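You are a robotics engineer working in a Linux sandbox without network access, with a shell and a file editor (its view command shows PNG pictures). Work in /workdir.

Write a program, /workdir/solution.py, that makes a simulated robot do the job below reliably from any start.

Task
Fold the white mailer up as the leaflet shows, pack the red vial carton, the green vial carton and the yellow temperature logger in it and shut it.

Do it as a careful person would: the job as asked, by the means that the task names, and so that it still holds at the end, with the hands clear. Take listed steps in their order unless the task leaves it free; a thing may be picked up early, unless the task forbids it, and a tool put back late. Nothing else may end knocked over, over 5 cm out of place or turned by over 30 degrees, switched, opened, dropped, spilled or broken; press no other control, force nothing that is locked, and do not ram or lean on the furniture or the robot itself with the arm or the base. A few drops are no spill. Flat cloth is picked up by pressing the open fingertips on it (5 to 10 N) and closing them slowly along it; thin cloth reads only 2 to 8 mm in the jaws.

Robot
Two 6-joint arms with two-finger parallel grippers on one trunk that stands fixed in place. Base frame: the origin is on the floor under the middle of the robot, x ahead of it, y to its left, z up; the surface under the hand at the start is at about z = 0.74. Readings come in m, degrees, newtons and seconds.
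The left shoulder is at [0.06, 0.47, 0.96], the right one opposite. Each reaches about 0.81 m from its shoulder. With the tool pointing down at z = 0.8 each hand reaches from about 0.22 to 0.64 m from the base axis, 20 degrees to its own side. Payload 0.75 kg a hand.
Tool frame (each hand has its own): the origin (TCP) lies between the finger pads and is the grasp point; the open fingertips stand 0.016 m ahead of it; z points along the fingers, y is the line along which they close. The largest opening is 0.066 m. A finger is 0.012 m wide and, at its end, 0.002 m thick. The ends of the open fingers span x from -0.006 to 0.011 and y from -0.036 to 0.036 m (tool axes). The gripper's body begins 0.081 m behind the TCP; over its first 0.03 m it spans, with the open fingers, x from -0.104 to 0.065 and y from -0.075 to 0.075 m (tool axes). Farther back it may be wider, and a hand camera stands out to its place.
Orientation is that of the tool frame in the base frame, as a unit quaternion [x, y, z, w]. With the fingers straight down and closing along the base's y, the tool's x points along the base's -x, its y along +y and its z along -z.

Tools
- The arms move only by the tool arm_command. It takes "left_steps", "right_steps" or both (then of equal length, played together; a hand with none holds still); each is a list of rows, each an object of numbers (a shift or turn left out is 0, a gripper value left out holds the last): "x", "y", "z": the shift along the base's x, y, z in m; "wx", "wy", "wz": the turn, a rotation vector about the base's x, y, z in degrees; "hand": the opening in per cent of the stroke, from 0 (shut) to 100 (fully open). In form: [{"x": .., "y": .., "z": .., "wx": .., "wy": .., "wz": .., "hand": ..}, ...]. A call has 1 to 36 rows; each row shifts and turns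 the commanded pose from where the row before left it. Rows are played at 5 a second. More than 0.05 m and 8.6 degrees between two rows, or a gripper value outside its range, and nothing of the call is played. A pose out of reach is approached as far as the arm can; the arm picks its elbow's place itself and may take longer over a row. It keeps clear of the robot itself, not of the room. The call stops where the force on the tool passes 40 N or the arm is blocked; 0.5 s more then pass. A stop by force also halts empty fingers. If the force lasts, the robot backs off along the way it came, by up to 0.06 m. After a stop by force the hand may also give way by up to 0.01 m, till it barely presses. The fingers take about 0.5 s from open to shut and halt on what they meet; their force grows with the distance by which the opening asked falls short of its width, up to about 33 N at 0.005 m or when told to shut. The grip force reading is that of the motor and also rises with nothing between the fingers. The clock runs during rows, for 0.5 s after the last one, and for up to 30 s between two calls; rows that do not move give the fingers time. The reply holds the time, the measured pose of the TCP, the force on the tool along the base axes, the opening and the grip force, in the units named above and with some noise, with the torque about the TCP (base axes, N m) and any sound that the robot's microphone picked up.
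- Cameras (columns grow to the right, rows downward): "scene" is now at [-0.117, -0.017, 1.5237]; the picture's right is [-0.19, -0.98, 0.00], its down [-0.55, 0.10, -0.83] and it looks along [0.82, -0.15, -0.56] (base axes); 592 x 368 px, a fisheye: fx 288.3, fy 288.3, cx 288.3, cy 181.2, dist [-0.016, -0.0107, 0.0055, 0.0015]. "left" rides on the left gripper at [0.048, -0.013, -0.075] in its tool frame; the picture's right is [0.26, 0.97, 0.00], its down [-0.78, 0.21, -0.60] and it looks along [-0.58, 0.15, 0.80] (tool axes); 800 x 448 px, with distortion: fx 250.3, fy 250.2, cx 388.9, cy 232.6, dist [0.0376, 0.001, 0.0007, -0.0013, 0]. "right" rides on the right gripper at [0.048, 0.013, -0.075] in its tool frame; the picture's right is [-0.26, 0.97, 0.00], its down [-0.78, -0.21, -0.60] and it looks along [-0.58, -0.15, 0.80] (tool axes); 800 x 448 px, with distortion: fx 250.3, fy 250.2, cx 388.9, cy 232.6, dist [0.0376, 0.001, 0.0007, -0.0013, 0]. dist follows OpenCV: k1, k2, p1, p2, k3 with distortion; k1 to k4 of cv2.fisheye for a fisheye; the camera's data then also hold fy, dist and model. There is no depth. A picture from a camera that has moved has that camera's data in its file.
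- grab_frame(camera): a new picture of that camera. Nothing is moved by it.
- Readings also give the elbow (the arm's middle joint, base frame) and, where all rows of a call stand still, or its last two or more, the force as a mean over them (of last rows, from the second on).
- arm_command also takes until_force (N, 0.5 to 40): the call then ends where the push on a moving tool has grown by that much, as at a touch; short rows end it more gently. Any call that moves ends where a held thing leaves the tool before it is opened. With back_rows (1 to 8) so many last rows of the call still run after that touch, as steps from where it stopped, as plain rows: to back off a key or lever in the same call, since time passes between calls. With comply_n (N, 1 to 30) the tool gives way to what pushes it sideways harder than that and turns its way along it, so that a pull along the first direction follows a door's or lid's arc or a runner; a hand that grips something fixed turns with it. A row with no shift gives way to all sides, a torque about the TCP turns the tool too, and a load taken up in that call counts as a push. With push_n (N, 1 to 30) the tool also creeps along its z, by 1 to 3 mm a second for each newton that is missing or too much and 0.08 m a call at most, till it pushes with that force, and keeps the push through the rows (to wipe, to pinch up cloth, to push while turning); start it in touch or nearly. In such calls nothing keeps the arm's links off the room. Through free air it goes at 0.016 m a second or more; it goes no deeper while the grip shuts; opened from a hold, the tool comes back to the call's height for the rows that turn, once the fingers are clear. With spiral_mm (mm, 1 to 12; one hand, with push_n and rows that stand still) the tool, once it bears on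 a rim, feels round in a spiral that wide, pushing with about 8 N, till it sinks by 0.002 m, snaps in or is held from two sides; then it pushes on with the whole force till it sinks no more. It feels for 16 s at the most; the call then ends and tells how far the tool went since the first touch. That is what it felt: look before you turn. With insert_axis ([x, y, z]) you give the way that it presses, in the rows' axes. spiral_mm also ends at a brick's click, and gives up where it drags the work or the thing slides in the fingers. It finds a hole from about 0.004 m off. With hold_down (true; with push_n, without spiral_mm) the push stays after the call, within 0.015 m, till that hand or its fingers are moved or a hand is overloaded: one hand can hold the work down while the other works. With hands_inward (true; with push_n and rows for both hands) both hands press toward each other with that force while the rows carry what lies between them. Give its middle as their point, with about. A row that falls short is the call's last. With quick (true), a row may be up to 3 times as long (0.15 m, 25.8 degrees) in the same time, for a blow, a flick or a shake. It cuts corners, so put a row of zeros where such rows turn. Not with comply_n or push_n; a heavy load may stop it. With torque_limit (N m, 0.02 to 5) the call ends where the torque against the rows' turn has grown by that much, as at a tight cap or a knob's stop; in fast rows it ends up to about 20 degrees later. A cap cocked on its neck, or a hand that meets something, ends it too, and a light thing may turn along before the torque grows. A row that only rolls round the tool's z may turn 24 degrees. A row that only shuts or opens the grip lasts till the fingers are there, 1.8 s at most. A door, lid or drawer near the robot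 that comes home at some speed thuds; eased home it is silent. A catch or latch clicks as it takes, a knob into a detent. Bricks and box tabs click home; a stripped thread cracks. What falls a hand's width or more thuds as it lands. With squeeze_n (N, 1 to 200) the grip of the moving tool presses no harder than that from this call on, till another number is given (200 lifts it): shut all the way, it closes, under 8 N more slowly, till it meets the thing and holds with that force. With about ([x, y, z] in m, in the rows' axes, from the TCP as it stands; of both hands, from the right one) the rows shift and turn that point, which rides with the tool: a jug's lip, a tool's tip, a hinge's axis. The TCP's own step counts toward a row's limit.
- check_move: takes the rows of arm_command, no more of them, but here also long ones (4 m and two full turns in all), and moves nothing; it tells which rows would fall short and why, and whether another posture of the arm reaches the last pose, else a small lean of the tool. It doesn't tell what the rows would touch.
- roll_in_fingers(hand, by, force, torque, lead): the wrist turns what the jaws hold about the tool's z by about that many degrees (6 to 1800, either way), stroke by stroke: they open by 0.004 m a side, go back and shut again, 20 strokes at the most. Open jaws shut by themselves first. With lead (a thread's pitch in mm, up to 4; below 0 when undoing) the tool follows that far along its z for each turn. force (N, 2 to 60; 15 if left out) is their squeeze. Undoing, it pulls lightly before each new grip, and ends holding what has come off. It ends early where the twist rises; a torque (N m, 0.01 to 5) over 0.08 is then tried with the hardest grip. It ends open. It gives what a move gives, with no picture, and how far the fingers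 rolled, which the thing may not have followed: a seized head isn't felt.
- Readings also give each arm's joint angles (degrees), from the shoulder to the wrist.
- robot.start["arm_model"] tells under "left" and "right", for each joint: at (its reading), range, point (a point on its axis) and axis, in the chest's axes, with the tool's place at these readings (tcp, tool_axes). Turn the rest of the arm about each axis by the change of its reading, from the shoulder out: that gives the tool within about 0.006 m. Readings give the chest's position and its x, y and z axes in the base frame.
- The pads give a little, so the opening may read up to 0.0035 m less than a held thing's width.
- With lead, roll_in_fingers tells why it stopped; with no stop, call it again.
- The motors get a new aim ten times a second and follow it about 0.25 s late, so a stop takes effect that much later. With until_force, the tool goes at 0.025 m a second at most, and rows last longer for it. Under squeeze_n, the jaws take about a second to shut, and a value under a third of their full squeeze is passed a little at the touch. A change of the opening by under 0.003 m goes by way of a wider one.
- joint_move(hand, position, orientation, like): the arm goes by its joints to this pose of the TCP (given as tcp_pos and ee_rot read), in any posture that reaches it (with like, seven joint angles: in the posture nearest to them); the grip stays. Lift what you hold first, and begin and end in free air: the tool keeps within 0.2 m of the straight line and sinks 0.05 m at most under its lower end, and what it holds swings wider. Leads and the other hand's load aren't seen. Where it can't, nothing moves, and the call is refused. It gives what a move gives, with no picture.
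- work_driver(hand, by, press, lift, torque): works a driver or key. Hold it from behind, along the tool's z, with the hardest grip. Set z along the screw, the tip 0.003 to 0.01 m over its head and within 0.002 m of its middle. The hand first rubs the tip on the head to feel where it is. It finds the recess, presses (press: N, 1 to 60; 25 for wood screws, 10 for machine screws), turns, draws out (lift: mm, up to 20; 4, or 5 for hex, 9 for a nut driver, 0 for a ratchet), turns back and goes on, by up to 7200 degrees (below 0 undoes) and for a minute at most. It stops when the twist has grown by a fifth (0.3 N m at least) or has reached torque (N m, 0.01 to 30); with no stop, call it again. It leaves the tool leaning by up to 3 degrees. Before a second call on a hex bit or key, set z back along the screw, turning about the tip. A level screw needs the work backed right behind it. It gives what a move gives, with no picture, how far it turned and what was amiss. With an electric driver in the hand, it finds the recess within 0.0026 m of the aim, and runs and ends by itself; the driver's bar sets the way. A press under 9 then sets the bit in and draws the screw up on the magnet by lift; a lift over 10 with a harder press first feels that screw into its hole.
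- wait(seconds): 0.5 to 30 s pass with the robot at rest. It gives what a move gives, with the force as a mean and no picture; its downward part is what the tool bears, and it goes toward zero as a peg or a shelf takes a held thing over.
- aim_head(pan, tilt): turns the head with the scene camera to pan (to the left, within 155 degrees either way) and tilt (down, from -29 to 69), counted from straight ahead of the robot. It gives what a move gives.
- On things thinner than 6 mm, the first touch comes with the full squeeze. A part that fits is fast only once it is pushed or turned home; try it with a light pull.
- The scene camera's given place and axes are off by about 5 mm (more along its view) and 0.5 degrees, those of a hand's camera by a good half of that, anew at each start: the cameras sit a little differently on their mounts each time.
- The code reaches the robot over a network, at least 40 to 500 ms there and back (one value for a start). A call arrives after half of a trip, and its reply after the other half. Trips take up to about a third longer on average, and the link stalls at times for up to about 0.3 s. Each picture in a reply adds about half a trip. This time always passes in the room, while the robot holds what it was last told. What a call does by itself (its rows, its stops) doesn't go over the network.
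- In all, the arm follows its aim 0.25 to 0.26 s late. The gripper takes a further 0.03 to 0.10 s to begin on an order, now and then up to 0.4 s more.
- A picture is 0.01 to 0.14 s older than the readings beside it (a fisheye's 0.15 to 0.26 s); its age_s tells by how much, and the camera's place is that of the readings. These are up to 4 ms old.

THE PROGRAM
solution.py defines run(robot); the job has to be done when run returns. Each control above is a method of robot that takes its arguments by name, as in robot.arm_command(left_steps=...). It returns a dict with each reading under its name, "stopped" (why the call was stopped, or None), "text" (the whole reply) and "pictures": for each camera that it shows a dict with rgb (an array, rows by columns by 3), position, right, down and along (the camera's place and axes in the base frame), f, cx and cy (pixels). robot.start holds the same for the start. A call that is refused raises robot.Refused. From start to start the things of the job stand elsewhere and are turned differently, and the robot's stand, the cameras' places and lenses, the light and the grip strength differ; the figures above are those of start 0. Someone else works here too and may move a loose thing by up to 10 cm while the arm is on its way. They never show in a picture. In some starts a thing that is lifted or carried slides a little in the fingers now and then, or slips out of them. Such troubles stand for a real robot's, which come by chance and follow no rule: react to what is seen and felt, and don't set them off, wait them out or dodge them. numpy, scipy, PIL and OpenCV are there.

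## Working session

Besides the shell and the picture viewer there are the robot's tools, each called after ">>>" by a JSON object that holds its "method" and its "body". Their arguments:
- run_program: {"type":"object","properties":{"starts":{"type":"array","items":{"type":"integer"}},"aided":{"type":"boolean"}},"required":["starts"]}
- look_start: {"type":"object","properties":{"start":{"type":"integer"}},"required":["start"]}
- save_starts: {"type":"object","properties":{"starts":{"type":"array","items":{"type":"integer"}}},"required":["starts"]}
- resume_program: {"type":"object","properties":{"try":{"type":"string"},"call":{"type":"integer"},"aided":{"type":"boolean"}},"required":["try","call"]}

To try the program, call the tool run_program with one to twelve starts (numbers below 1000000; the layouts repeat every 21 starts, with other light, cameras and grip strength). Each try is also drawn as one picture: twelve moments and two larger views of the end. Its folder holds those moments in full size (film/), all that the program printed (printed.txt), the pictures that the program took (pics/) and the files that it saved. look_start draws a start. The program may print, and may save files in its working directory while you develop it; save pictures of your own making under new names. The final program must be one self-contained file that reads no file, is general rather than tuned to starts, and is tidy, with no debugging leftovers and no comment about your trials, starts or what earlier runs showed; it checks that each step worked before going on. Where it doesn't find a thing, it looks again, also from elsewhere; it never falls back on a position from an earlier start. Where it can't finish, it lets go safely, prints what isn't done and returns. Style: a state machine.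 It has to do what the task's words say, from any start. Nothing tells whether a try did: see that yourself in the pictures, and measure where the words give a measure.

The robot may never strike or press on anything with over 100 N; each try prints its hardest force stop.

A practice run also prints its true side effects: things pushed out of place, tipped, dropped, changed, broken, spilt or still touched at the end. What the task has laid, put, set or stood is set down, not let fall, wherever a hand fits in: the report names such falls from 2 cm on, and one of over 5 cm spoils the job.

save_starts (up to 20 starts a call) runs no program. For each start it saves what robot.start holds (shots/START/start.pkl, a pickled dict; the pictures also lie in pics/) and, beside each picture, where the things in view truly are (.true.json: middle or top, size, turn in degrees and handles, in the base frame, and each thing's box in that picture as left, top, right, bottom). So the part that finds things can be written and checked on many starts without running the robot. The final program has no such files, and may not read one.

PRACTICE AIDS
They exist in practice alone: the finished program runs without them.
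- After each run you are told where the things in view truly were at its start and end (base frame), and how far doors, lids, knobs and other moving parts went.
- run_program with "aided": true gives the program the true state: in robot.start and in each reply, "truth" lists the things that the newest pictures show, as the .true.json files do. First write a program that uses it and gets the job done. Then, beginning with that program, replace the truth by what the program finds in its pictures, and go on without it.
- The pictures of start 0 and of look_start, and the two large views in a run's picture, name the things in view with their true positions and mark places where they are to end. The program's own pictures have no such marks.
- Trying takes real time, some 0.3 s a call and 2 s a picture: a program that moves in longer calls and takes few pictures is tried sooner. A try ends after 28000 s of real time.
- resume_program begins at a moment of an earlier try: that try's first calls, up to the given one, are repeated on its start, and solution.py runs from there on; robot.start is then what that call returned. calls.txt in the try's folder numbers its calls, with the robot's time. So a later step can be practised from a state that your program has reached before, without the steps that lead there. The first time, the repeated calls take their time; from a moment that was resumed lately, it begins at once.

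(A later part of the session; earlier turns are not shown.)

```bash
cd /workdir; cat dev/steps.py
```

```text
# ---------------------------------------------------------------- looking and checking

WORK_Y = -0.04      # the mailer is folded this far to the left of the robot's middle
PACKING = (0.365, -0.01, 0)      # where it stands while the lid is worked and the things are packed
# From where a hand looks at the flat blank: place (mm from its middle), lean and roll.
SURVEY = [((20, 100, 150), (-0.35, 0.35), 0), ((0, 100, 100), (0, 0.35), 70), ((0, 60, 80), (0, 0.8), 0)]


def locate(rig, *hands, loose=()):
    """Finds the mailer's pose and angles anew, from the head and from these hands."""
    views = [rig.look(hand) for hand in (None, *hands)]
    for item in rig.items:
        if not item.packed:
            notice(rig, item, views[0])
    track(rig, views, loose)
    return views[0]


def inspect(rig, *loose):
    """Looks the mailer over with all cameras but that of a hand which holds it."""
    free = [hand for hand in rig.hands.values() if hand is not rig.holder]
    for hand in free:
        rig.watch(hand)
    return locate(rig, *free, loose=loose)


def confirm(rig, *hands):
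    """Makes sure that the mailer is still about where the hands were sent."""
    before = rig.box
    locate(rig, *hands)
    if gap(before, rig.box)[0] > 0.015 or gap(before, rig.box)[1] > 8:
        raise Trouble('the mailer has moved')


def expect(rig, name, low, high):
    """Checks the angle of a crease, as last seen."""
    if not low <= rig.angles[name] <= high:
        raise Trouble(f'the {name} panel stands at {rig.angles[name]:.0f} degrees')


def seek(rig, item):
    """Looks for a thing from the head, then with both hands from several places."""
    if item.pose is not None or notice(rig, item, rig.look()):
        return
    for x, y in ((0.3, 0.3), (0.5, 0.3), (0.3, 0.1)):
        for hand in rig.hands.values():
            rig.travel(hand, [pose((x, WORK_Y + hand.sign * y, 0.97), (0.15, 0, -1), (0, 1, 0), (1, 0, 0))], STROKE)
            if notice(rig, item, rig.look(hand)) or notice(rig, item, rig.look()):
                return
            rig.watch(hand)
    raise Trouble(f'the {item.name} is not in sight')


def make_ready(rig, item):
    """Finds a thing, and draws it away from the robot's base where no hand gets over it."""
    limit = 0.235 if item.size[2] < 0.02 else 0.185      # a leaning hand can take a tall thing, but not a flat one
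    seek(rig, item)
    for _ in range(3):
        if item.points()[:, 0].min() < limit:
            release(rig)
            draw_out(rig, hand_for(rig, item), item)
            inspect(rig)


def release(rig):
    """Has the hand that holds the mailer down leave it."""
    if rig.holder:
        leave_inside(rig, rig.holder)
        rig.holder = None
        inspect(rig)


def take_hold(rig, hand, v, width):
    """Has this hand, and no other, stand inside the mailer."""
    release(rig)
    stand_inside(rig, hand, v, width)
    rig.holder = hand
    rig.watch(rig.other(hand))
    confirm(rig, rig.other(hand))


def bring(rig, x, y, yaw, slack=1.0):
    """Slides the mailer to where the next step suits the arms."""
    goal = on_table(x, y, yaw)
    for tries in range(5):
        if gap(rig.box, goal)[0] < 0.012 * slack and gap(rig.box, goal)[1] < 4 * slack + max(0, tries - 1):
            return
        release(rig)
        holds = {}
        for hand in rig.hands.values():
            holds[hand], opening = sliding_hold(rig, hand)
            rig.travel(hand, [holds[hand](rig.box, 50), holds[hand](rig.box, 3), holds[hand](goal, 3)], opening)
        confirm(rig, rig.left, rig.right)
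        slide(rig, goal, holds, 2.5 + 1.5 * min(tries, 2))
        inspect(rig)
        slack = max(slack, 1)
    raise Trouble('the mailer does not slide to its place')


def in_the_way(points, margin=0):
    """Whether any of these points lies where the hands come low while they fold."""
    x, y = np.abs(points[:, :2] - (0.392, WORK_Y)).T - margin
    return (((x < 0.16) & (y < 0.325)) | ((x < 0.09) & (y < 0.39))).any()


def way_in(box, hand, item, v):
    """The way by which a hand brings a thing into the mailer, to v beside the middle of its floor."""
    u, z = (-6, 6) if item.place else (5, 14)      # round the logger, the fingers' thick parts keep off the cartons
    places = (-15, hand.sign * 200, 42), (-15, hand.sign * 165, 82), (-15, v, 82), (u, v, 82), (u, v, z)
    return [box @ frame(mm(*place)) for place in places]


def set_aside(rig, hand, item):
    """Takes a thing to the nearest spot that is out of the way and from which it can be packed."""
    others = cKDTree(np.vstack([other.points() for other in rig.items if other is not item]))
    spots = [on_table(x, WORK_Y + hand.sign * y, yaw) for x in np.arange(0.26, 0.58, 0.015)
             for y in np.arange(0.35, 0.47, 0.015) for yaw in (0, 90)]
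    for spot in sorted(spots, key=lambda spot: gap(spot, item.pose)[0]):
        points, way = item.points(spot), [shift(0, 0, 0.04) @ spot, spot]
        same = gap(spot, item.pose)[0] < 0.02 and abs(spot[:3, 0] @ item.pose[:3, 0]) > 0.95
        free = not in_the_way(points, 0.008) and points[:, 1].max() < 0.39 and others.query(points)[0].min() > 0.026
        if (free and not same and route_of(rig, hand, item, spot, way_in(on_table(*PACKING), hand, item, item.place))
                and route_of(rig, hand, item, item.pose, way)):
            carry(rig, hand, item, way)
            return inspect(rig)
    raise Trouble(f'the {item.name} cannot be set aside')


def hand_for(rig, item):
    return rig.left if item.pose[1, 3] > rig.box[1, 3] else rig.right


def clear_table(rig):
    """Sets aside what lies in the way."""
    for item in rig.items:
        make_ready(rig, item)
    for item in rig.items:
        if in_the_way(item.points()):
            release(rig)
            set_aside(rig, hand_for(rig, item), item)


# ---------------------------------------------------------------- the states of the job

def find_mailer(rig):
    """The flat blank's rough place, with the head's picture that shows it."""
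    for pan, tilt in ((0, 48), (15, 55), (-15, 55), (0, 38)):
        rig.take(rig.robot.aim_head(pan=pan, tilt=tilt))
        scene = rig.look()
        box = find_blank(scene)
        if box is not None:
            return box, scene
    raise Trouble('the mailer is not in sight')


def survey(rig):
    """Finds the blank and the leaflet, and calibrates the arms and the cameras on the blank."""
    hands, rig.box, rig.head = list(rig.hands.values()), None, np.eye(4)
    for hand in hands:
        hand.error, hand.mount = 0 * hand.error, hand.mount_read
        rig.jump(hand, hand.joints_for(aim((0.33, hand.sign * 0.36, 1.02), -UP, (0, 1, 0)), hand.q)[0])
    rig.grip({hand: STROKE for hand in hands})
    box, scene = find_mailer(rig)
    rough, seen, misfit = box, [], np.inf
    for hand in hands:
        s, c = hand.sign, np.maximum(box[:3, 3], (0.3, -1, 0))
        for p, lean, roll in SURVEY:
            place = aim(c + mm(*p) * (1, s, 1), (lean[0], -s * lean[1], -1), (0, 1, 0)) @ turn(UP, s * roll)
            rig.move({hand: place}, speed=0.2, spin=38)
            view = rig.look(hand)
            if hand.mount is hand.mount_read:
                hand.mount_read = inv(hand.tcp) @ view.reported
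                hand.mount = fit_mount(view, hand.mount_read, hand.width)
                view.pose = hand.camera(view.q)
            fit = sight_blank(view, box)
            if fit:
                seen.append((view, *fit))
                box, misfit = calibrate(hands, seen, box)
        rig.move({hand: aim(c + (0, s * 0.22, 0.14), (0, -s * 0.5, -1), (0, 1, 0))}, speed=0.2)
    if len(seen) < 5 or misfit > 2 or gap(rough, box)[0] > 0.03:
        raise Trouble('the views of the mailer do not agree')
    rig.box = on_table(*box[:2, 3], yaw_of(box))
    camera = fit_camera(scene, inv(rig.box) @ scene.reported, BLANK_EDGES, scene.pale, (6, 4, 3, 2, 2),
                        (0.007, np.radians(0.7)), 10)[0]
    rig.head = rig.box @ camera @ inv(scene.reported)
    scene.pose = rig.head @ scene.reported
    rig.board = find_board(scene, rig.box)
    for item in rig.items:
        notice(rig, item, scene)


def raise_wall(rig, wall):
    """Creases the back or the front wall, so that it stands up by itself."""
    hand, helper = rig.left, rig.right
    ear = f'{hand.side} {wall} ear'
    if wall == 'back':
        bring(rig, min(0.33, rig.board - 0.288), WORK_Y, -10)
    else:
        bring(rig, 0.357, WORK_Y, -6, 2)
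    clear_table(rig)
    if rig.angles[wall] < 84:
        if rig.angles[wall] < 30:
            hold_wall(rig, wall, helper)
            confirm(rig, hand)
            for _ in range(3):
                if rig.angles[ear] < 16:
                    rub_ear(rig, wall, hand)
                    rig.angles[ear] = 20
                    locate(rig, hand, loose=[ear])
            expect(rig, ear, 14, 60)
        pinch_ear(rig, wall, hand)
        if rig.angles[wall] < 30:
            let_go(rig, helper, mm(0, helper.sign * 60, 40))
        lay_wall_over(rig, wall, hand, helper)
        locate(rig, helper, loose=[wall])
        expect(rig, wall, 130, 170)
        press_wall(rig, wall, helper, hand)
        inspect(rig, wall)
    expect(rig, wall, 84, 110)


def lid_back(rig):
    """Gets the lid out of the way of the hands."""
    hand, helper = rig.left, rig.right
    bring(rig, 0.357, WORK_Y, -6)
    if rig.angles['lid'] > -33:
        hold(rig, helper, (-40, hand.sign * 30), (0.15, hand.sign * 0.1, -1), (1, 0, 0), 0, 14)
        confirm(rig, hand)
        bend_lid_back(rig, hand)
        let_go(rig, helper, mm(-10, 0, 90))
        inspect(rig, 'lid')
    expect(rig, 'lid', -65, -33)


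def fold_ears(rig, hand):
    """Folds the two ears on a hand's side, which also stands their walls up true."""
    ears = {wall: f'{hand.side} {wall} ear' for wall in ('front', 'back')}
    due = lambda wall: rig.angles[ears[wall]] < 80 or (rig.angles[wall] < 85.5 and not rig.locked)
    if any(map(due, ears)):
        bring(rig, 0.39, WORK_Y, -3, 2 if hand is rig.right and rig.box[0, 3] > 0.379 else 0.8)
        clear_table(rig)
        take_hold(rig, rig.other(hand), 25 if hand is rig.left else 38, 0.051)
    for wall, ear in ears.items():
        if due(wall):
            fold_ear(rig, wall, hand)
            inspect(rig, ear)
        expect(rig, ear, 80, 110)


def raise_flap(rig, hand, flap):
    """Gets a side flap off the table, till its outer wall stands up by itself."""
    lies_flat = lambda: apply(folded(flap[2], rig.angles), mm(0, hand.sign * 224, 0))[2] < 0.016
    for _ in range(5):
        if lies_flat():
            rub_side(rig, hand)
            locate(rig, hand, loose=flap)
    if lies_flat():
        raise Trouble(f'the {hand.side} side flap does not come off the table')
    if rig.angles[flap[0]] < 24:
        lift_side(rig, hand)
        locate(rig, hand, loose=flap)
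        expect(rig, flap[0], 20, 70)


def lock_side(rig, hand):
    """Rolls a side wall over its ears, till its tabs click into the floor."""
    flap = [f'{hand.side} {name}' for name in ('outer', 'top', 'inner')]
    if hand.side in rig.locked:
        return
    if rig.angles[flap[0]] < 20:
        fold_ears(rig, hand)
        bring(rig, 0.388, WORK_Y, -3, 2.5)
        clear_table(rig)
    take_hold(rig, rig.other(hand), 38, 0.04)
    if rig.angles[flap[0]] < 80:
        rig.heard = ''
    if rig.angles[flap[0]] < 24:
        raise_flap(rig, hand, flap)
    roll_side(rig, hand)
    inspect(rig, *flap)
    if 'click' not in rig.heard:
        raise Trouble(f'the tabs of the {hand.side} wall did not click in')
    expect(rig, flap[0], 84, 96)
    rig.locked.append(hand.side)
    rig.angles.update(locked_angles(hand.side), front=90, back=90)


def set_sides(rig):
    """Presses both side walls home, on the way to where the lid is worked."""
    bring(rig, *PACKING, 0)


def crease_lid(rig, hand):
    """Creases the tuck flap, unless that is done, and the wing on a hand's side."""
    wing = hand.side + ' wing'
    if rig.angles['tuck'] < 45 or rig.angles[wing] < 84:
        bring(rig, *PACKING, 2)
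        release(rig)
        rig.holder = rig.other(hand)
        if any(item.packed for item in rig.items):
            hold_ridge(rig, rig.holder)
        else:
            hold(rig, rig.holder, (-10, rig.holder.sign * 5), (0, hand.sign * 0.25, -1), (1, 0, 0), 0.022, 12)
        confirm(rig, hand)
    if rig.angles['tuck'] < 45:
        lid = rig.angles['lid']
        lead_tuck(rig, hand, 244, (lid, 125), (lid, 58))      # no farther: the flap's spring is to hold the lid shut
        inspect(rig, 'tuck', 'lid')
        expect(rig, 'tuck', 45, 80)
    if rig.angles[wing] < 84:
        fold_wing(rig, hand)
        inspect(rig, wing, 'lid')
        expect(rig, wing, 84, 115)


def lies_at(rig, item, scene):
    """Where a thing lies across the floor (mm), if it is in its place: a carton on each side, the logger between."""
    v = place_across(rig, item, scene) if item.packed else None
    return v if v is not None and abs(v - 1.3 * item.place) < 24 else None


def pack(rig, count):
    """Lays the first so many things in the mailer."""
    release(rig)
    bring(rig, *PACKING, 2)
    scene = inspect(rig)
    for item in rig.items[:count]:
        if lies_at(rig, item, scene) is not None:
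            continue
        item.packed = False
        notice(rig, item, scene)
        make_ready(rig, item)
        hand, inside = hand_for(rig, item), in_mailer(rig, item.pose[:3, 3])
        v = item.place if item.place or inside else part_cartons(rig, hand, scene)
        way = way_in(rig.box, hand, item, v)[3 * inside:]
        if not route_of(rig, hand, item, item.pose, way):
            set_aside(rig, hand, item)
        carry(rig, hand, item, way)
        item.packed, scene = True, inspect(rig)
        if lies_at(rig, item, scene) is None:
            raise Trouble(f'the {item.name} is not in its place')


def part_cartons(rig, hand, scene):
    """Sees to it that the fingers with the logger fit between the cartons. Returns the middle between them."""
    for _ in range(3):
        right, left = (lies_at(rig, carton, scene) for carton in rig.items[:2])
        if right is None or left is None:
            break
        if left - right > 91:
            return (left + right) / 2
        make_room(rig, hand, (left + right) / 2)
        scene = inspect(rig)
    raise Trouble('the cartons leave no room between them')


def reopen_lid(rig, hand, helper):
    """Bends a lid that has sprung out again back to where it was, and creases its wings anew."""
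    hold_ridge(rig, helper)
    confirm(rig, hand)
    lead_tuck(rig, hand, 256, (-80, rig.angles['tuck']), (-42, rig.angles['tuck']))
    leave_ridge(rig, helper)
    inspect(rig, 'lid', 'tuck')
    expect(rig, 'lid', -65, -10)
    for side in (hand, helper):
        rig.angles[side.side + ' wing'] = 80
        crease_lid(rig, side)
    release(rig)


def shut(rig):
    """Brings the lid over, with its wings inside the walls and its tuck flap behind the front wall."""
    hand, helper = rig.right, rig.left
    if rig.angles['lid'] < 57:
        bring(rig, *PACKING, 2)
        if rig.angles['lid'] > -10:
            reopen_lid(rig, hand, helper)
        hold_ridge(rig, helper)
        confirm(rig, hand)
        catch_tuck(rig, hand)
        leave_ridge(rig, helper)
        rig.watch(helper)
        locate(rig, helper, loose=('lid', 'tuck'))
        expect(rig, 'lid', 10, 70)
        expect(rig, 'tuck', 80, 128)
        back_up(rig, helper)
        seat_lid(rig, hand)
        let_go(rig, helper, mm(15, helper.sign * 30, 60))
        inspect(rig, 'lid', 'tuck')
        expect(rig, 'lid', 57, 100)
    press_lid(rig, hand)
    inspect(rig, 'lid', 'tuck')
    expect(rig, 'lid', 80, 100)


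def back_off(rig):
    """Lets go safely: puts back what is carried, and draws both hands out the way they point."""
    for hand in rig.hands.values():
        hand.stopped()
        hand.lead = LEAD.mean(0)
        rig.resume(hand, hand.chain.fk(hand.q + hand.lead))
    if rig.load and rig.load[0].width > 0.01:
        put_back(rig)
    rig.load = rig.holder = None
    for hand in rig.hands.values():
        if hand.tip[2, 3] < TABLE + 0.17:
            low = rig.box is not None and in_mailer(rig, hand.tip[:3, 3]) and hand.tip[2, 3] < TABLE + 0.012
            inside = low and hand.opening > 0.033      # its fingers' backs lie against the walls
            rig.grip({hand: 0.03 if inside else max(hand.opening, min(STROKE, hand.width + 0.014))}, squeeze_n=200)
            out = shift(0, 0, 0.003) @ hand.aimed @ shift(0, 0, -0.07)
            rig.move({hand: out}, speed=0.06)
            rig.move({hand: shift(0, 0, 0.03) @ out})


def recover(rig):
    """Lets go, and finds out anew how everything stands."""
    back_off(rig)
    if rig.box is not None:
        inspect(rig, *free_creases(rig))
        rig.locked = [side for side in rig.locked if rig.angles[side + ' outer'] > 80]


def give_up(rig, undone):
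    """Lets go as far as the arms will move, and tells what is left of the job."""
    with suppress(Trouble, rig.robot.Refused):
        back_off(rig)
    print('not done:', ', '.join(undone))


# ---------------------------------------------------------------- the state machine

RETRIES = 4
UNREADABLE = ValueError, IndexError, cv2.error      # what a fit raises on a picture that shows too little


def states(rig):
    """The states of the job with their actions, in the leaflet's order."""
    return {'survey': survey,
            'back wall': partial(raise_wall, wall='back'),
            'lid back': lid_back,
            'front wall': partial(raise_wall, wall='front'),
            'left ears': partial(fold_ears, hand=rig.left),
            'right ears': partial(fold_ears, hand=rig.right),
            'right side': partial(lock_side, hand=rig.right),
            'left side': partial(lock_side, hand=rig.left),
            'set sides': set_sides,
            'right wing': partial(crease_lid, hand=rig.right),
            'left wing': partial(crease_lid, hand=rig.left),
            'red carton': partial(pack, count=1),
            'green carton': partial(pack, count=2),
            'logger': partial(pack, count=3),
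            'shut': shut}


def run(robot):
    """A state that has worked leads to the next; one that has failed leads through 'recover' back to itself."""
    rig = Rig(robot)
    actions = states(rig)
    undone, actions['recover'] = list(actions), recover
    state, failures = undone[0], 0
    while state not in ('done', 'give up'):
        try:
            actions[state](rig)
        except (Trouble, robot.Refused, *UNREADABLE) as trouble:
            print(f'{state}: {trouble}')
            failures += 1
            state = 'recover' if failures <= RETRIES else 'give up'
        else:
            if state != 'recover':
                undone, failures = undone[1:], 0
            state = undone[0] if undone else 'done'
    if undone:
        give_up(rig, undone)
```

```bash
cd /workdir; sed -n '/^class Rig/,$p' dev/rig.py; sed -n '/^def roll_key/,/^SWEEP/p' dev/moves.py
```

```text
class Rig:
    """Both arms and the cameras, and what is known of the things on the table."""

    def __init__(self, robot):
        self.robot = robot
        self.reply = robot.start
        self.hands = {side: Hand(side, robot.start) for side in SIDES}
        self.left, self.right = self.hands['left'], self.hands['right']
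        self.heard = ''
        self.random = np.random.default_rng(0)
        self.head = np.eye(4)         # from the scene camera's reported pose to its true one
        self.box = None               # the mailer's pose
        self.angles = dict.fromkeys(CREASES, 0.0)
        self.board = None             # x of the foot of the leaflet
        self.items = [Item('red vial carton', (64, 32, 32), -40, 0, 15, 0.36),
                      Item('green vial carton', (64, 32, 32), 40, 135, 30, 0.25),
                      Item('yellow temperature logger', (60, 36, 18), 0, 54, 20, 0.55)]
        self.locked = []              # the sides whose tabs are in the floor
        self.holder = None            # the hand that stands inside the mailer
        self.load = None              # the hand that carries a thing, the thing, where it was gripped, how high it goes

    def take(self, reply):
        self.reply = reply
        self.heard += ''.join(re.findall(r'heard: (.*)', reply['text']))
        for hand in self.hands.values():
            hand.read(reply)
        return reply

    def command(self, hand, T, q):
        """Goes to a tool pose by the joints; afterwards the commanded pose is known exactly."""
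        self.take(self.robot.joint_move(hand=hand.side, position=T[:3, 3].tolist(),
                                        orientation=Rotation.from_matrix(T[:3, :3]).as_quat().tolist(),
                                        like=np.degrees(np.insert(q, 2, 0)).tolist()))
        hand.command = T

    def resume(self, hand, T):
        """Takes up a commanded pose again after a stop, which has left it at about the measured one."""
        try:
            self.command(hand, T, hand.q)
        except self.robot.Refused:
            hand.command = hand.tcp

    def jump(self, hand, q, halvings=3):
        """Goes straight by the joints to these readings, in halves where the tool would swing wide."""
        path = np.array([hand.chain.fk(p)[:3, 3] for p in np.linspace(hand.q, q, 9)])
        swing = np.linalg.norm(path - np.linspace(path[0], path[-1], 9), axis=1).max()
        whole = not halvings or (swing < 0.12 and path[:, 2].min() > min(path[0, 2], path[-1, 2]) - 0.025)
        if whole:
            try:
                self.command(hand, hand.chain.fk(q), q)
            except self.robot.Refused as refusal:
                if not halvings:
                    raise Trouble(f'the {hand.side} arm cannot go there ({refusal})')
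                whole = False
        if not whole:
            middles = [hand.q + t * (q - hand.q) for t in (0.5, 0.4, 0.6, 0.3, 0.7)]
            self.jump(hand, max(middles, key=lambda p: min(abs(p[4]), 0.25)), halvings - 1)
            return self.jump(hand, q, halvings - 1)
        if self.reply['stopped'] or np.abs(q - hand.q).max() > 0.5 or gap(hand.tcp, hand.command)[0] > 0.06:
            hand.stopped()
            hand.bumps = hand.bumps[-1:] + [hand.q]
            raise Trouble(f'the {hand.side} arm did not arrive')
        hand.goal, hand.lead, hand.push = hand.q, q - hand.q, np.zeros(3)

    def other(self, hand):
        return self.right if hand is self.left else self.left

    def obstacles(self):
        """Points on everything that stands on the table."""
        board = lattice(self.board, np.arange(-0.33, 0.22, 0.03), np.arange(0, 0.3, 0.03))
        return np.vstack([apply(self.box @ folded(name, self.angles), GRIDS[name]) for name in PANELS]
                         + [item.points() for item in self.items if item.pose is not None]
                         + [board + np.outer(board[:, 2], (0.2, 0, 0)) + TABLE * UP])

    def way_to(self, hand, goal, margin):
        """Joint readings to pass on a way to a goal that keeps a margin to everything; or None."""
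        things, (others, sizes) = cKDTree(self.obstacles()), self.other(hand).balls(self.other(hand).q)

        def clearance(q):
            centres, radii = hand.balls(q)
            arm = (np.linalg.norm(centres[:, None] - others, axis=2) - sizes).min(1)
            return min((np.min([things.query(centres)[0], centres[:, 2] - TABLE, arm], 0) - radii).min(),
                       room_for(centres, radii) + 0.015, *(0.12 * np.abs(q - bump).max() for bump in hand.bumps))

        ends = {tuple(q): clearance(q) for q in (hand.q, goal)}

        def free(a, b):
            for q in np.linspace(a, b, int(np.abs(b - a).max() / 0.04) + 3)[1:]:
                near_end = min(room - 0.002 + 1.7 * margin * np.abs(q - end).max() for end, room in ends.items())
                if clearance(q) < min(margin, near_end):
                    return False
            return True

        def near(q):
            moved = [shift(0, hand.sign * out, up) @ hand.chain.fk(q) @ shift(0, 0, -back)
                     for up, back, out in product((0, 0.08, 0.16, 0.24), (0, 0.1), (0, 0.1))]
            vias = [hand.chain.ik(T, q)[0] for T in moved[1:]] + [np.r_[PARKED, q[3:]]]
            vias += [np.clip(q + self.random.normal(0, 0.3, 6), *hand.chain.limits.T) for _ in range(15)]
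            return [q] + [via for via in vias if free(q, via)]

        def length(way):
            return 0.3 * len(way) + np.abs(np.diff([hand.q, *way, goal], axis=0) * (2, 2, 2, 1, 1, 1)).max(1).sum()

        if free(hand.q, goal):
            return [goal]
        ways = [[a, *via, b] for a, b in product(near(hand.q), near(goal))
                for via in ([], [np.r_[PARKED, a[3:]], np.r_[PARKED, b[3:]]])]
        for way in sorted(ways, key=length):
            if all(free(a, b) for a, b in zip(way, way[1:])):
                return [b for a, b in zip([hand.q, *way], [*way, goal]) if np.abs(a - b).max() > 1e-3]
        return None

    def go(self, hand, goal):
        ways = (self.way_to(hand, goal, margin) for margin in (0.035, 0.025, 0.015, 0.008))
        way = next(filter(None, ways), None)
        if way is None:
            raise Trouble(f'the {hand.side} hand finds no free way')
        for q in way:
            self.jump(hand, q)

    def watch(self, hand):
        """Takes a hand to where its camera overlooks the mailer from the side."""
        x, y = np.clip(self.box[:2, 3] + (0, hand.sign * 0.29), (0.33, -0.36), (0.4, 0.25))
        place = pose((x, hand.sign * max(abs(y), 0.22), 0.95), (0.05, -hand.sign * 0.88, -0.47), (1, 0, 0), UP)
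        if gap(hand.tip, place)[0] > 0.03 or gap(hand.tip, place)[1] > 8:
            self.travel(hand, [place], STROKE)

    def travel(self, hand, route, opening=None):
        """Goes through free air to the start of a route, in the posture that suits all of it."""
        if np.hypot(*(route[0] - hand.tip)[:2, 3]) > 0.07:
            hand.trim = 0.0
        q = hand.posture_for(route)
        if opening is not None and opening < hand.width - 0.002:
            self.grip({hand: opening})
        self.go(hand, q)
        if opening is not None and opening > hand.width + 0.002:
            self.grip({hand: opening})

    def play(self, rows, **options):
        """Plays rows for one or both hands."""
        rows = split_long_rows(rows)
        while count := min(36, *map(len, rows.values())):
            steps = {hand.side + '_steps': as_steps(hand.command, part[:count]) for hand, part in rows.items()}
            reply = self.take(self.robot.arm_command(**steps, **options))
            why = reply['stopped'] or ('out of reach' if 'out of reach' in reply['text'] else '')
            slipped = re.search(r'row (\d+).*held thing left', why)
            if why and (self.load or not slipped):
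                for hand in self.hands.values():
                    if reply['stopped'] or f'{hand.side} hand out of reach' in reply['text']:
                        hand.stopped()
                raise Trouble(re.split('[;]| [(]the', why)[0])
            count = int(slipped[1]) if slipped else count
            for hand, part in rows.items():
                hand.command, rows[hand] = part[count - 1]['pose'], part[count:]
            if slipped:     # card that gives way in the jaws counts as a thing that has left them
                for hand in self.hands.values():
                    self.resume(hand, hand.command)

    def move(self, paths, speed=0.12, spin=30, opening=None, push=None, settle=0, **options):
        """Takes the fingertips along paths (hand -> pose or list of poses, of equal lengths)."""
        paths = {hand: [hand.aimed] + (path if isinstance(path, list) else [path]) for hand, path in paths.items()}
        legs = len(next(iter(paths.values()))) - 1
        cost = [max(max(d / speed, a / spin) for d, a in (gap(path[i], path[i + 1]) for path in paths.values()))
                for i in range(legs)]
        clock = np.r_[0, np.cumsum(np.array(cost) + 1e-6)]
        count = int(np.ceil(clock[-1] * 5))
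        goals = {hand: [] for hand in paths}
        for hand, path in paths.items():
            q = hand.goal
            for t in np.arange(1, count + 1) * clock[-1] / count:
                i = min(np.searchsorted(clock, t) - 1, legs - 1)
                q, miss = hand.joints_for(blend(path[i], path[i + 1], (t - clock[i]) / (clock[i + 1] - clock[i])), q)
                if miss > 0.003:
                    raise Trouble(f'the {hand.side} hand cannot reach {np.round(path[i + 1][:3, 3], 3)}')
                goals[hand].append(q)
        rows = {hand: [] for hand in paths}
        for hand in paths:
            before, after = hand.push, np.array((push or {}).get(hand, (0, 0, 0)), float)
            for i, q in enumerate(goals[hand]):
                hand.push = before + (after - before) * min(1, (i + 1) / min(count, 3))
                rows[hand].append(hand.row_along(q))
        for hand, width in (opening or {}).items():
            told = before = hand.opening
            for i, row in enumerate(rows[hand]):
                now = before + (width - before) * (i + 1) / count
                if i + 1 == count or min(abs(now - told), abs(width - now)) > 0.0035:
                    row['hand'], told = percent(now), now
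            hand.opening = width
        self.play(rows, **options)
        self.settle(list(paths), settle)

    def follow(self, hand, steps):
        """One row for each (fingertip pose, push)."""
        rows = []
        for tip, push in steps:
            hand.push = np.array(push, float)
            rows.append(hand.row_along(hand.joints_for(tip, hand.goal)[0]))
        self.play({hand: rows})

    def stroke(self, hand, keys, speed=0.04, spin=30):
        """Takes one hand through (fingertip pose, opening, push) keys, all three changing together."""
        rows, last, told = [], (hand.aimed, hand.opening, hand.push), hand.opening
        for key in keys:
            d, angle = gap(last[0], key[0])
            count = max(1, round(5 * max((d + abs(key[1] - last[1]) / 2) / speed, angle / spin)))
            for t in np.arange(1, count + 1) / count:
                q, miss = hand.joints_for(blend(last[0], key[0], t), hand.goal)
                if miss > 0.003:
                    raise Trouble(f'the {hand.side} hand cannot reach {np.round(key[0][:3, 3], 3)}')
                hand.push = (1 - t) * np.array(last[2], float) + t * np.array(key[2], float)
                rows.append(hand.row_along(q))
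                width = (1 - t) * last[1] + t * key[1]
                if abs(width - told) > 0.0032 or (width == 0 < told):
                    rows[-1]['hand'], told = percent(width), width
            last = key
        hand.opening = told
        self.play({hand: rows})

    def settle(self, hands, tries=2, within=0.001):
        """Corrects for what the friction has left between goal and reading."""
        for _ in range(tries):
            rows = {}
            for hand in hands:
                off = gap(hand.tip, hand.aimed)
                if off[0] > within or off[1] > 1.0:
                    e = hand.goal - hand.q
                    edge = np.where(e > 0, np.maximum(LEAD[1], hand.lead), np.minimum(LEAD[0], hand.lead))
                    near = np.abs(edge - hand.lead) < np.radians(0.25)
                    lead = np.where(near, hand.lead + e, edge)
                    lead = np.where(np.abs(e) < np.radians(0.07), hand.lead, lead)
                    rows[hand] = [hand.row_to(hand.goal, np.clip(lead, LEAD[0] - 0.015, LEAD[1] + 0.015)), {}]
            if not rows:
                return
            self.play(rows)

    def grip(self, widths, **options):
        for hand, width in widths.items():
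            hand.opening = width
        self.play({hand: [{'hand': percent(width)}, {}] for hand, width in widths.items()}, **options)

    def look(self, hand=None):
        """A picture from a hand (with the camera's true pose) or from the head."""
        name = hand.side if hand else 'scene'
        reply = self.robot.grab_frame(camera=name)
        view = View(reply['pictures'][name])
        view.hand = hand
        if hand:
            view.q = hand.chain.ik(view.reported @ inv(hand.mount_read), hand.q)[0]
            view.pose = hand.camera(view.q)
            view.opening = hand.width
        else:
            view.pose = self.head @ view.reported
        return view
def roll_key(box, s, angle, r, lean):
    """A key with the outer fingertip at the side wall and the inner one on the rolled part, r from its crease."""
    half, a, b = np.radians([angle / 2, angle, lean])
    v = 93.2 - 6.8 * np.sin(half) - r * np.sin(a) + 2.5 * np.cos(a)
    z = 64.6 + 6.8 * np.cos(half) + r * np.cos(a) + 2.5 * np.sin(a)
    width = (95.5 - v) / np.cos(b)
    return side_key(box, s, 95.5, z - width * np.sin(b), lean, width)


# The arguments of side_key, and for ROLL those of roll_key.
LIFT = [(262, 70, 56, 66), (240, 12, 59, 66), (180, 12, 59, 66), (176, 22, 59, 66), (162, 42, 57, 66),
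        (140, 60, 54, 66), (116, 70, 50, 66), (150, 58, 52, 66), (215, 62, 52, 66), (240, 70, 52, 0)]
SWEEP = [(230, 24, 50, 0), (180, 28, 50, 0), (158, 55, 50, 0), (128, 75, 45, 0), (97, 82, 42, 0)]
```

```bash
cd /workdir; sed -n '/^class Hand/,/^class Rig/p' dev/rig.py; cat tools/tq.sh; ls runs/108_start109 | head -30; ls runs/108_start109/film; sed -n 486,497p runs/108_start109/trace.txt | cut -c1-250 | head -3
```

```text
class Hand:
    """One arm: its readings, its command, and how its true pose differs from the read one."""

    def __init__(self, side, start):
        self.side = side
        self.sign = 1 if side == 'left' else -1
        self.chain = Chain(start['arm_model'][side], frame(start['chest position'], np.array(start['chest axes']).T))
        self.error = np.zeros(len(ERROR_SIGMA))
        self.trim = 0.0       # by how much the hand was felt to be lower than the errors tell, about where it is now
        self.read(start)
        self.mount = inv(self.tcp) @ View(start['pictures'][side]).reported
        self.mount_read = self.mount
        self.opening = self.width
        self.bumps = []       # joint readings at which the arm has met something on a way
        self.stopped()

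    def read(self, reply):
        self.tcp = frame(reply[self.side + '_tcp_pos'], Rotation.from_quat(reply[self.side + '_ee_rot']).as_matrix())
        self.q = self.chain.ik(self.tcp, np.radians(np.array(reply[self.side + '_joint angles'])[JOINTS]))[0]
        self.width = reply[self.side + '_gripper_width']
        self.force = np.array(reply[self.side + '_wrist_force'])

    def offsets(self, q, error):
        _, points, axes = self.chain.links(q)
        lever = lambda j, k: cross(points[k] - points[j], (0, 0, -1)) @ axes[j]
        sag = [0, error[12] * (lever(1, 2) + 2 * lever(1, 5) - 1.2), error[13] * (3 * lever(2, 5) - 0.8), 0, 0, 0]
        return error[:6] + sag

    def true_tcp(self, q, error=None):
        error = self.error if error is None else error
        return shift(0, 0, -self.trim) @ self.chain.fk(q + self.offsets(q, error)) @ frame(error[9:12])

    def camera(self, q, error=None):
        error = self.error if error is None else error
        turned = rotm(error[6:9])
        tip = TIP[:3, 3]
        return self.true_tcp(q, error) @ frame(tip - turned @ tip, turned) @ self.mount

    @property
    def tip(self):
        """True pose of the fingertips."""
        return self.true_tcp(self.q) @ TIP

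    @property
    def aimed(self):
        """Where the fingertips were last told to be."""
        return self.true_tcp(self.goal) @ TIP

    def balls(self, q):
        """Centres and radii of balls that fill the gripper and the forearm."""
        T, joints, _ = self.chain.links(q + self.error[:6])
        centres, radii = gripper_balls(T, self.width)
        return np.vstack([centres, np.linspace(joints[2], joints[4], 8)]), np.r_[radii, [0.04] * 8]

    def joints_for(self, tip, q):
        """Joint readings at which the fingertips truly have this pose, and by how much that falls short."""
        q, miss = self.chain.ik(shift(0, 0, self.trim) @ tip @ inv(TIP) @ frame(-self.error[9:12]), q + self.error[:6])
        return q - self.offsets(q - self.error[:6], self.error), miss

    def trace(self, route, q):
        """Joint readings along a route from a first guess, or None where it cannot be followed."""
        out = [self.joints_for(route[0], q)[0]]
        for a, b in zip(route[:1] + route, route):
            d, angle = gap(a, b)
            for t in np.linspace(0, 1, int(max(d / 0.025, angle / 8)) + 2)[1:]:
                q, miss = self.joints_for(blend(a, b, t), out[-1])
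                if miss > 0.002:
                    return None
                out.append(q)
        return np.array(out)

    def postures(self, tip):
        """The joint readings, one set for each way the wrist can lie, that give a fingertip pose."""
        for wrist in ((0, 70, 90), (0, -50, -90), (100, 50, 0), (-100, 50, 0), (0, 70, -90), (0, -50, 90)):
            q, miss = self.joints_for(tip, np.radians(np.r_[30, 30, 100, wrist]))
            if miss < 0.002:
                other = q * (1, 1, 1, 1, -1, 1) - np.pi * np.sign(q) * (0, 0, 0, 1, 0, 1)
                return [q, self.joints_for(tip, other)[0]]
        return []

    def can_follow(self, route):
        return any(self.trace(route, q) is not None for q in self.postures(route[0]))

    def posture_for(self, route):
        """The joint readings at the start of a route from which it is followed best."""
        best, least = None, np.inf
        for q in self.postures(route[0]):
            path = self.trace(route, q)
            if path is not None:
                room = np.minimum(path - self.chain.limits[:, 0], self.chain.limits[:, 1] - path).min()
                room = min(room, np.abs(path[:, 4]).min() - 0.1)      # a straight wrist cannot steer
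                cost = 10 * max(0, 0.3 - room) + 0.3 * np.abs(path[0] - self.q).sum() + 0.2 * np.abs(path[:, 3]).max()
                if cost < least:
                    best, least = path[0], cost
        if best is None:
            raise Trouble(f'the {self.side} hand cannot reach its work')
        return best

    def row_to(self, goal, lead):
        """The row (tool pose and opening) that commands these joint readings, with this lead over the friction."""
        T, J = self.chain.jacobian(goal)
        load = J.T @ np.r_[self.push, cross(T[:3, :3] @ TIP[:3, 3], self.push)]
        self.goal, self.lead = goal, lead
        return {'pose': self.chain.fk(goal + lead + load / STIFFNESS)}

    def row_along(self, goal):
        return self.row_to(goal, np.clip(self.lead + 10 * (goal - self.goal), *LEAD))

    def stopped(self):
        self.command, self.goal, self.lead, self.push = self.tcp, self.q, np.zeros(6), np.zeros(3)


def split_long_rows(rows):
    """Cuts rows (hand -> list) that are longer than the robot takes into equal parts; gives each its pose."""
    out, last = {hand: [] for hand in rows}, {hand: hand.command for hand in rows}
    for both in zip(*rows.values()):
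        goals = {hand: row.get('pose', last[hand]) for hand, row in zip(rows, both)}
        parts = 1 + int(max((gap(last[hand], goals[hand]) / np.array([0.049, 8.5])).max() for hand in rows))
        for hand, row in zip(rows, both):
            out[hand] += [dict(row, pose=blend(last[hand], goals[hand], (i + 1) / parts)) for i in range(parts)]
        last = goals
    return out


def as_steps(start, rows):
    """Rows in the robot's own form: each a shift and a turn from the one before."""
    steps = []
    for before, row in zip([start] + [row['pose'] for row in rows], rows):
        change = np.r_[(row['pose'] - before)[:3, 3], np.degrees(rotv(row['pose'] @ inv(before)))]
        steps.append(dict(zip(('x', 'y', 'z', 'wx', 'wy', 'wz'), change.tolist())))
        if 'hand' in row:
            steps[-1]['hand'] = row['hand']
    return steps


class Rig:
#!/bin/bash
/workdir/tools/tr.sh $1 $2 $3 300 | grep -v "${4:-XXXX}" | sed 's/ \(Ltop\|Rtop\|Linner\|Rinner\)[:=][-+0-9]*//g; s/ \[\(red\|green\|yellow\)[^]]*\]//g' | cut -c1-170
calls.txt
ck_0.pkl
ck_19.pkl
ck_235.pkl
ck_291.pkl
ck_357.pkl
ck_414.pkl
ck_455.pkl
ck_495.pkl
ck_524.pkl
ck_554.pkl
ck_592.pkl
ck_672.pkl
ck_77.pkl
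film
film.png
log.pkl
pics
printed.txt
solution.py
trace.txt
00_0s.png
01_56s.png
02_140s.png
03_235s.png
04_363s.png
05_475s.png
06_577s.png
07_709s.png
08_783s.png
09_829s.png
10_887s.png
11_926s.png
525 back_off/resume R 5,-74,57 off -0,-1,-0 F 3,4,1 w41.7 Router=90 Rinner=26
526 back_off/resume
527 back_off/grip
```

```bash
cd /workdir; cat dev/debug.py; bash tools/tq.sh 108_start109 470 497 "zzzz" | cut -c1-260
```

```text
# ================================================================ dev only
import pickle, base64, io, sys as _sys, time as _time, traceback as _tb
np.set_printoptions(suppress=True, precision=1, linewidth=200)
RESUME = None
CHEAT = True
STOP_AT = None
FROM = None
MOST = 6
TROUBLES = []
NAMES = {'front wall': 'front', 'back wall': 'back', 'lid': 'lid', 'tuck flap': 'tuck'}
CENTRES = {'floor': (0, 0), 'front': (-0.0855, 0), 'back': (0.0855, 0), 'lid': (0.170, 0)}
for s_, n_ in ((1, 'left'), (-1, 'right')):
    NAMES.update({n_ + ' ' + a: n_ + ' ' + b for a, b in (('front ear', 'front ear'), ('back ear', 'back ear'), ('outer wall', 'outer'), ('wall top', 'top'), ('inner wall', 'inner'), ('lid wing', 'wing'))})
    CENTRES.update({n_ + ' outer': (0, s_ * 0.1247), n_ + ' top': (0, s_ * 0.1597), n_ + ' inner': (0, s_ * 0.1935)})
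TRUTH, SHOWN, LOG, TRACE, ROWS = {}, {}, [], [], []
short = lambda n: n.replace('left ', 'L').replace('right ', 'R').replace('front ear', 'fe').replace('back ear', 'be')
I = lambda v: ','.join(f'{x:.0f}' for x in v)


def true_state(since):
    T = {n: t for n, t in TRUTH.items() if t['n'] > since}
    ang = {NAMES[n]: t['now'] for n, t in T.items() if 'now' in t and n in NAMES}
    A, Bp = [], []
    known = lambda m: m == 'floor' or (m in ang and known(PANELS[m][0]))
    for n, t in T.items():
        m = 'floor' if n == 'white mailer' else NAMES.get(n)
        if m in CENTRES and 'centre' in t and known(m):
            A.append(apply(folded(m, ang), np.r_[CENTRES[m], 0.0015])[:2]); Bp.append(t['centre'][:2])
    M = T.get('white mailer')
    if M:
        for du in (-0.05, 0.05): A.append((du, 0)); Bp.append(apply(on_table(*M['centre'][:2], M['yaw'] + 90), (du, 0, 0))[:2])
    if len(A) < 2: return None, ang
    A, Bp = np.array(A), np.array(Bp)
    a, b = A - A.mean(0), Bp - Bp.mean(0)
    yaw = np.degrees(np.arctan2((a[:, 0] * b[:, 1] - a[:, 1] * b[:, 0]).sum(), (a * b).sum()))
    return on_table(*(Bp.mean(0) - turn(UP, yaw)[:2, :2] @ A.mean(0)), yaw), ang


def where():
    f, names = _sys._getframe(2), []
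    while f:
        if f.f_code.co_name not in ('g', 'play', 'move', 'stroke', 'follow', 'command', 'jump', 'go', 'work', 'run', '<module>', '_run_code', '_run_module_as_main', '<listcomp>'): names.append(f.f_code.co_name)
        f = f.f_back
    return '/'.join(names[:2][::-1])


class Counted:
    def __init__(s, robot): s._r = robot; s.n = 0; s.start = robot.start; s.Refused = robot.Refused; s.rig = None
    def __getattr__(s, k):
        f = getattr(s._r, k)
        def g(**kw):
            s.n += 1
            r = f(**kw)
            s.where = where()
            for t in r.get('truth') or []: TRUTH[t['name'].replace('white mailer ', '')] = dict(t, n=s.n)
            odd = [l for l in r['text'].split('\n') if not l.startswith(('time:', 'left_', 'right_', 'chest ', 'head pan', 'taken', 'left joints allow', 'right joints allow', 'truth', 'stops so far'))]
            if odd: note(f'<{s.n}> {s.where} ' + ' / '.join(odd)[:300])
            return r
        return g


def note(text, loud=False):
    TRACE.append(text)
    if loud: print(text)


_take, _look, _row_to, _track, _sight_item, _calibrate, _place_across, _Trouble = Rig.take, Rig.look, Hand.row_to, track, sight_item, calibrate, place_across, Trouble.__init__
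def take(rig, reply):
    _take(rig, reply)
    n, s = rig.robot.n, ''
    for h in rig.hands.values():
        if rig.box is not None and np.abs(SHOWN.get(h.side, 0) - h.q).max() > 0.003:
            SHOWN[h.side] = h.q
            s += f" {h.side[0].upper()} {I((inv(rig.box) @ h.tip)[:3, 3] * 1e3)} off {I((inv(rig.box) @ h.tip - inv(rig.box) @ h.aimed)[:3, 3] * 1e3)} F {I(h.force)} w{h.width * 1e3:.1f}"
    for name, t in TRUTH.items():
        if t['n'] == n:
            if 'now' in t and name in NAMES and abs(SHOWN.get(name, 0) - t['now']) >= 1.5:
                SHOWN[name] = t['now']; s += f" {short(NAMES[name])}={t['now']:.0f}"
            elif 'now' not in t and name not in ('inside', 'leaflet') and 'centre' in t:
                v = np.r_[np.array(t['centre']) * 1e3 - (0, 0, 740), t.get('yaw', 0), t.get('tilt', 0) or 0]
                d = np.abs(SHOWN.get(name, v + 5) - v)
                if d.max() > 1.9:
                    SHOWN[name] = v; s += f" [{name.split()[0]} {I(v)}]"
    note(f'{n} {rig.robot.where}{s}')
    return reply
def look(rig, hand=None):
    view = _look(rig, hand)
    view.n, view.balls = rig.robot.n, {s: (h.q, h.width, h.error) for s, h in rig.hands.items()}
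    return view
def row_to(hand, goal, lead):
    return _row_to(hand, goal, lead)
Rig.take, Rig.look, Hand.row_to = take, look, row_to
STATE = ['']


def pack_view(v):
    d = {k: x for k, x in v.__dict__.items() if k not in ('rgb', 'pale', 'bright', 'hand', 'light', 'card')}
    return dict(d, png=cv2.imencode('.png', v.rgb)[1], side=v.hand.side if v.hand else None)


def entry(rig, kind, views, **more):
    LOG.append(dict(more, kind=kind, state=STATE[0], where=where(), views=[pack_view(v) for v in views], box=rig.box, angles=dict(rig.angles), board=rig.board,
                    items=[(i.pose, i.packed) for i in rig.items], truth={k: dict(t) for k, t in TRUTH.items()}, true=true_state(views[0].n - 1)))
    return LOG[-1]


SHARE, _agreement = [0], agreement
def agreement(*a):
    SHARE[0] = _agreement(*a); return SHARE[0]


def true_item(item):
    t = TRUTH[item.name]
    return on_table(*t['centre'][:2], t['yaw'])


def track(rig, views, loose=()):
    e = entry(rig, 'track', views, loose=loose)
    (B, ang), before, q = e['true'], rig.box, 0
    try: _track(rig, views, loose); q = SHARE[0]
    finally:
        e['got'] = rig.box, dict(rig.angles)
        d = inv(before) @ rig.box
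        s = f"  #{len(LOG) - 1} q{q:.2f} box {I(rig.box[:2, 3] * 1e3)},{yaw_of(rig.box):.0f} moved {I(d[:2, 3] * 1e3)},{yaw_of(d):.0f} " + ' '.join(f'{short(n)}={rig.angles[n]:.0f}' for n in loose)
        if B is not None:
            d = inv(B) @ rig.box
            s += f" ERR {I(d[:2, 3] * 1e3)},{yaw_of(d):.1f} " + ' '.join(f'{short(n)}:{rig.angles[n] - a:+.0f}' for n, a in ang.items() if abs(rig.angles[n] - a) > 4)
        note(s)


def sight_item(rig, item, hand):
    looks, before = [], item.pose
    def spy(h=None): looks.append(Rig.look(rig, h)); return looks[-1]
    rig.look = spy
    try: sure = _sight_item(rig, item, hand)
    finally:
        del rig.look
        entry(rig, 'item', looks, item=item.name)
    d = inv(true_item(item)) @ item.pose if item.name in TRUTH else np.eye(4)
    note(f'  #{len(LOG) - 1} item {item.name[:5]} sure={sure} moved {gap(before, item.pose)[0] * 1e3:.0f} ERR {I(d[:2, 3] * 1e3)},{(yaw_of(d) + 90) % 180 - 90:.0f}')
    return sure


def calibrate(hands, seen, box):
    out = _calibrate(hands, seen, box)
    note(f'  # calibrate {len(seen)} misfit {out[1]:.2f}')
    return out


def place_across(rig, item, view):
    v = _place_across(rig, item, view)
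    note(f'  # across {item.name[:5]} {v}')
    return v


def trouble_init(s, *a):
    _Trouble(s, *a)
    if 'cannot reach its work' not in a[0]: note(f'!! {a[0]}')
Trouble.__init__ = trouble_init


class _P(pickle.Pickler):
    def persistent_id(s, o):
        if isinstance(o, type) and o.__module__ == Rig.__module__: return o.__name__
        if isinstance(o, Counted): return 'ROBOT'
    def reducer_override(s, o):
        if isinstance(o, View): return (int, ())
        if type(o).__module__ == Rig.__module__ and not isinstance(o, (type, Counted)): return (object.__new__, (type(o),), o.__dict__)
        return NotImplemented


class Stop(BaseException): pass


def enter(rig, name, troubled):
    STATE[0] = name
    rig.reply = {k: v for k, v in rig.reply.items() if k != 'pictures'}
    with open(f'ck_{rig.robot.n}.pkl', 'wb') as f: _P(f).dump((rig.robot.n, rig, name, TRUTH, troubled))
    note(f"== {name} @{rig.robot.n} t{rig.reply['time']:.0f}")
    if troubled: print(f'@{rig.robot.n}', end=' '); TROUBLES.append(name)
    if name == STOP_AT or len(TROUBLES) > MOST: raise Stop


def work(rig, index=0, troubled=False):
    table, failures = list(states(rig).items()), 0
    while index < len(table):
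        name, step = table[index]
        enter(rig, name, troubled)
        try:
            if troubled: recover(rig)
            step(rig)
            index, troubled, failures = index + 1, False, 0
        except (Trouble, rig.robot.Refused) as trouble:
            print(f'{name}: {trouble}')
            failures, troubled = failures + 1, True
            if failures > RETRIES: return give_up(rig, [s[0] for s in table[index:]])


def run(robot):
    c, rig = Counted(robot), None
    try:
        if RESUME is None:
            rig, index, troubled = Rig(c), 0, False
            for t in robot.start.get('truth') or []: TRUTH[t['name'].replace('white mailer ', '')] = dict(t, n=0)
        else:
            class U(pickle.Unpickler):
                def persistent_load(s, n): return c if n == 'ROBOT' else globals()[n]
            c.n, rig, name, truth, troubled = U(io.BytesIO(base64.b64decode(RESUME))).load()
            TRUTH.update(truth)
            index = list(states(rig)).index(FROM or name)
        work(rig, index, troubled)
    except Stop: pass
    except Exception: print(_tb.format_exc()[-900:])
    finally:
        print('END', STATE[0], c.n, ' '.join(f"{short(NAMES[n])}={t['now']:.0f}" for n, t in TRUTH.items() if n in NAMES and 'now' in t), f'cpu {_time.process_time():.0f}')
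        open('trace.txt', 'w').write('\n'.join(TRACE) + '\n')
        pickle.dump(dict(log=LOG, rows=ROWS, errors={s: h.error for s, h in rig.hands.items()}, arm=robot.start.get('arm_model')), open('log.pkl', 'wb'))
Hand.trim = 0.0
470 take_hold/stand_inside L -0,39,7 off -0,1,-3 F -1,1,5 w40.0
471 stand_inside/bear_down L -1,40,4 off -1,2,-1 F -4,2,24 w40.0
  #34 q0.94 box 384,-42,-3 moved 0,-0,-0  ERR 1,0,0.0 
474 come/travel R 191,-288,183 off 180,2,-14 F -9,-3,2 w65.5
475 come/travel R -2,-216,91 off -193,72,-92 F -8,-6,1 w65.5
476 raise_flap/rub_side R -1,-199,15 off -1,0,-1 F -7,-5,4 w65.5
477 rub_side/settle R 0,-198,14 off 0,1,-1 F -7,-4,3 w65.5
478 rub_side/touch_down R 1,-198,5 off 1,0,-1 F -5,-3,7 w65.5
479 rub_side/touch_down L -1,40,4 off -0,2,-1 F -3,2,24 w40.0 R 1,-198,5 off 1,0,2 F -5,-4,11 w66.1
481 raise_flap/rub_side L -1,41,4 off -1,2,-1 F -3,2,26 w40.0 R -1,-152,92 off -1,-1,-4 F -1,-1,-7 w65.9 Router=25
482 raise_flap/rub_side L -1,41,4 off -0,2,-1 F -3,3,26 w40.0 R 1,-191,67 off 1,1,0 F 7,6,-2 w65.8 Router=4
  #35 q0.90 box 385,-42,-2 moved 0,-0,0 Router=4 ERR 1,-0,0.5 
485 lift_side/travel R -3,-243,168 off -2,-51,101 F 10,2,-5 w65.8
486 lift_side/travel R -0,-243,98 off 2,0,-70 F 4,0,3 w65.8
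487 raise_flap/lift_side R 1,-223,40 off 1,-0,-0 F -8,-1,6 w65.8
488 raise_flap/lift_side R 1,-98,92 off 1,-3,-3 F 0,-4,-6 w65.9 Router=66
489 raise_flap/lift_side R -0,-241,70 off -0,-1,-0 F 3,2,4 w0.1
  #36 q0.89 box 385,-41,-3 moved -0,1,-0 Router=30 ERR 1,1,0.2 
492 roll_side/travel R 1,-241,69 off -0,-0,-1 F 4,-1,3 w0.1
493 lock_side/roll_side L -1,40,4 off -0,2,-1 F -7,6,24 w40.0 R 0,-99,79 off 0,-2,-3 F -9,-6,4 w0.1 Router=84
494 lock_side/roll_side R 6,-76,58 off 6,0,14 F -13,-16,22 w41.2 Router=90
<495> lock_side/roll_side stopped in row 3 (right hand): the force on the tool passed its limit at 40 N
495 lock_side/roll_side R 7,-73,60 off 7,6,48 F 2,-1,11 w43.0
!! stopped in row 3 (right hand): the force on the tool passed its limit at 40 N
== right side @495 t675
496 back_off/resume R 8,-74,60 off 0,-1,-0 F 7,4,2 w40.6
```

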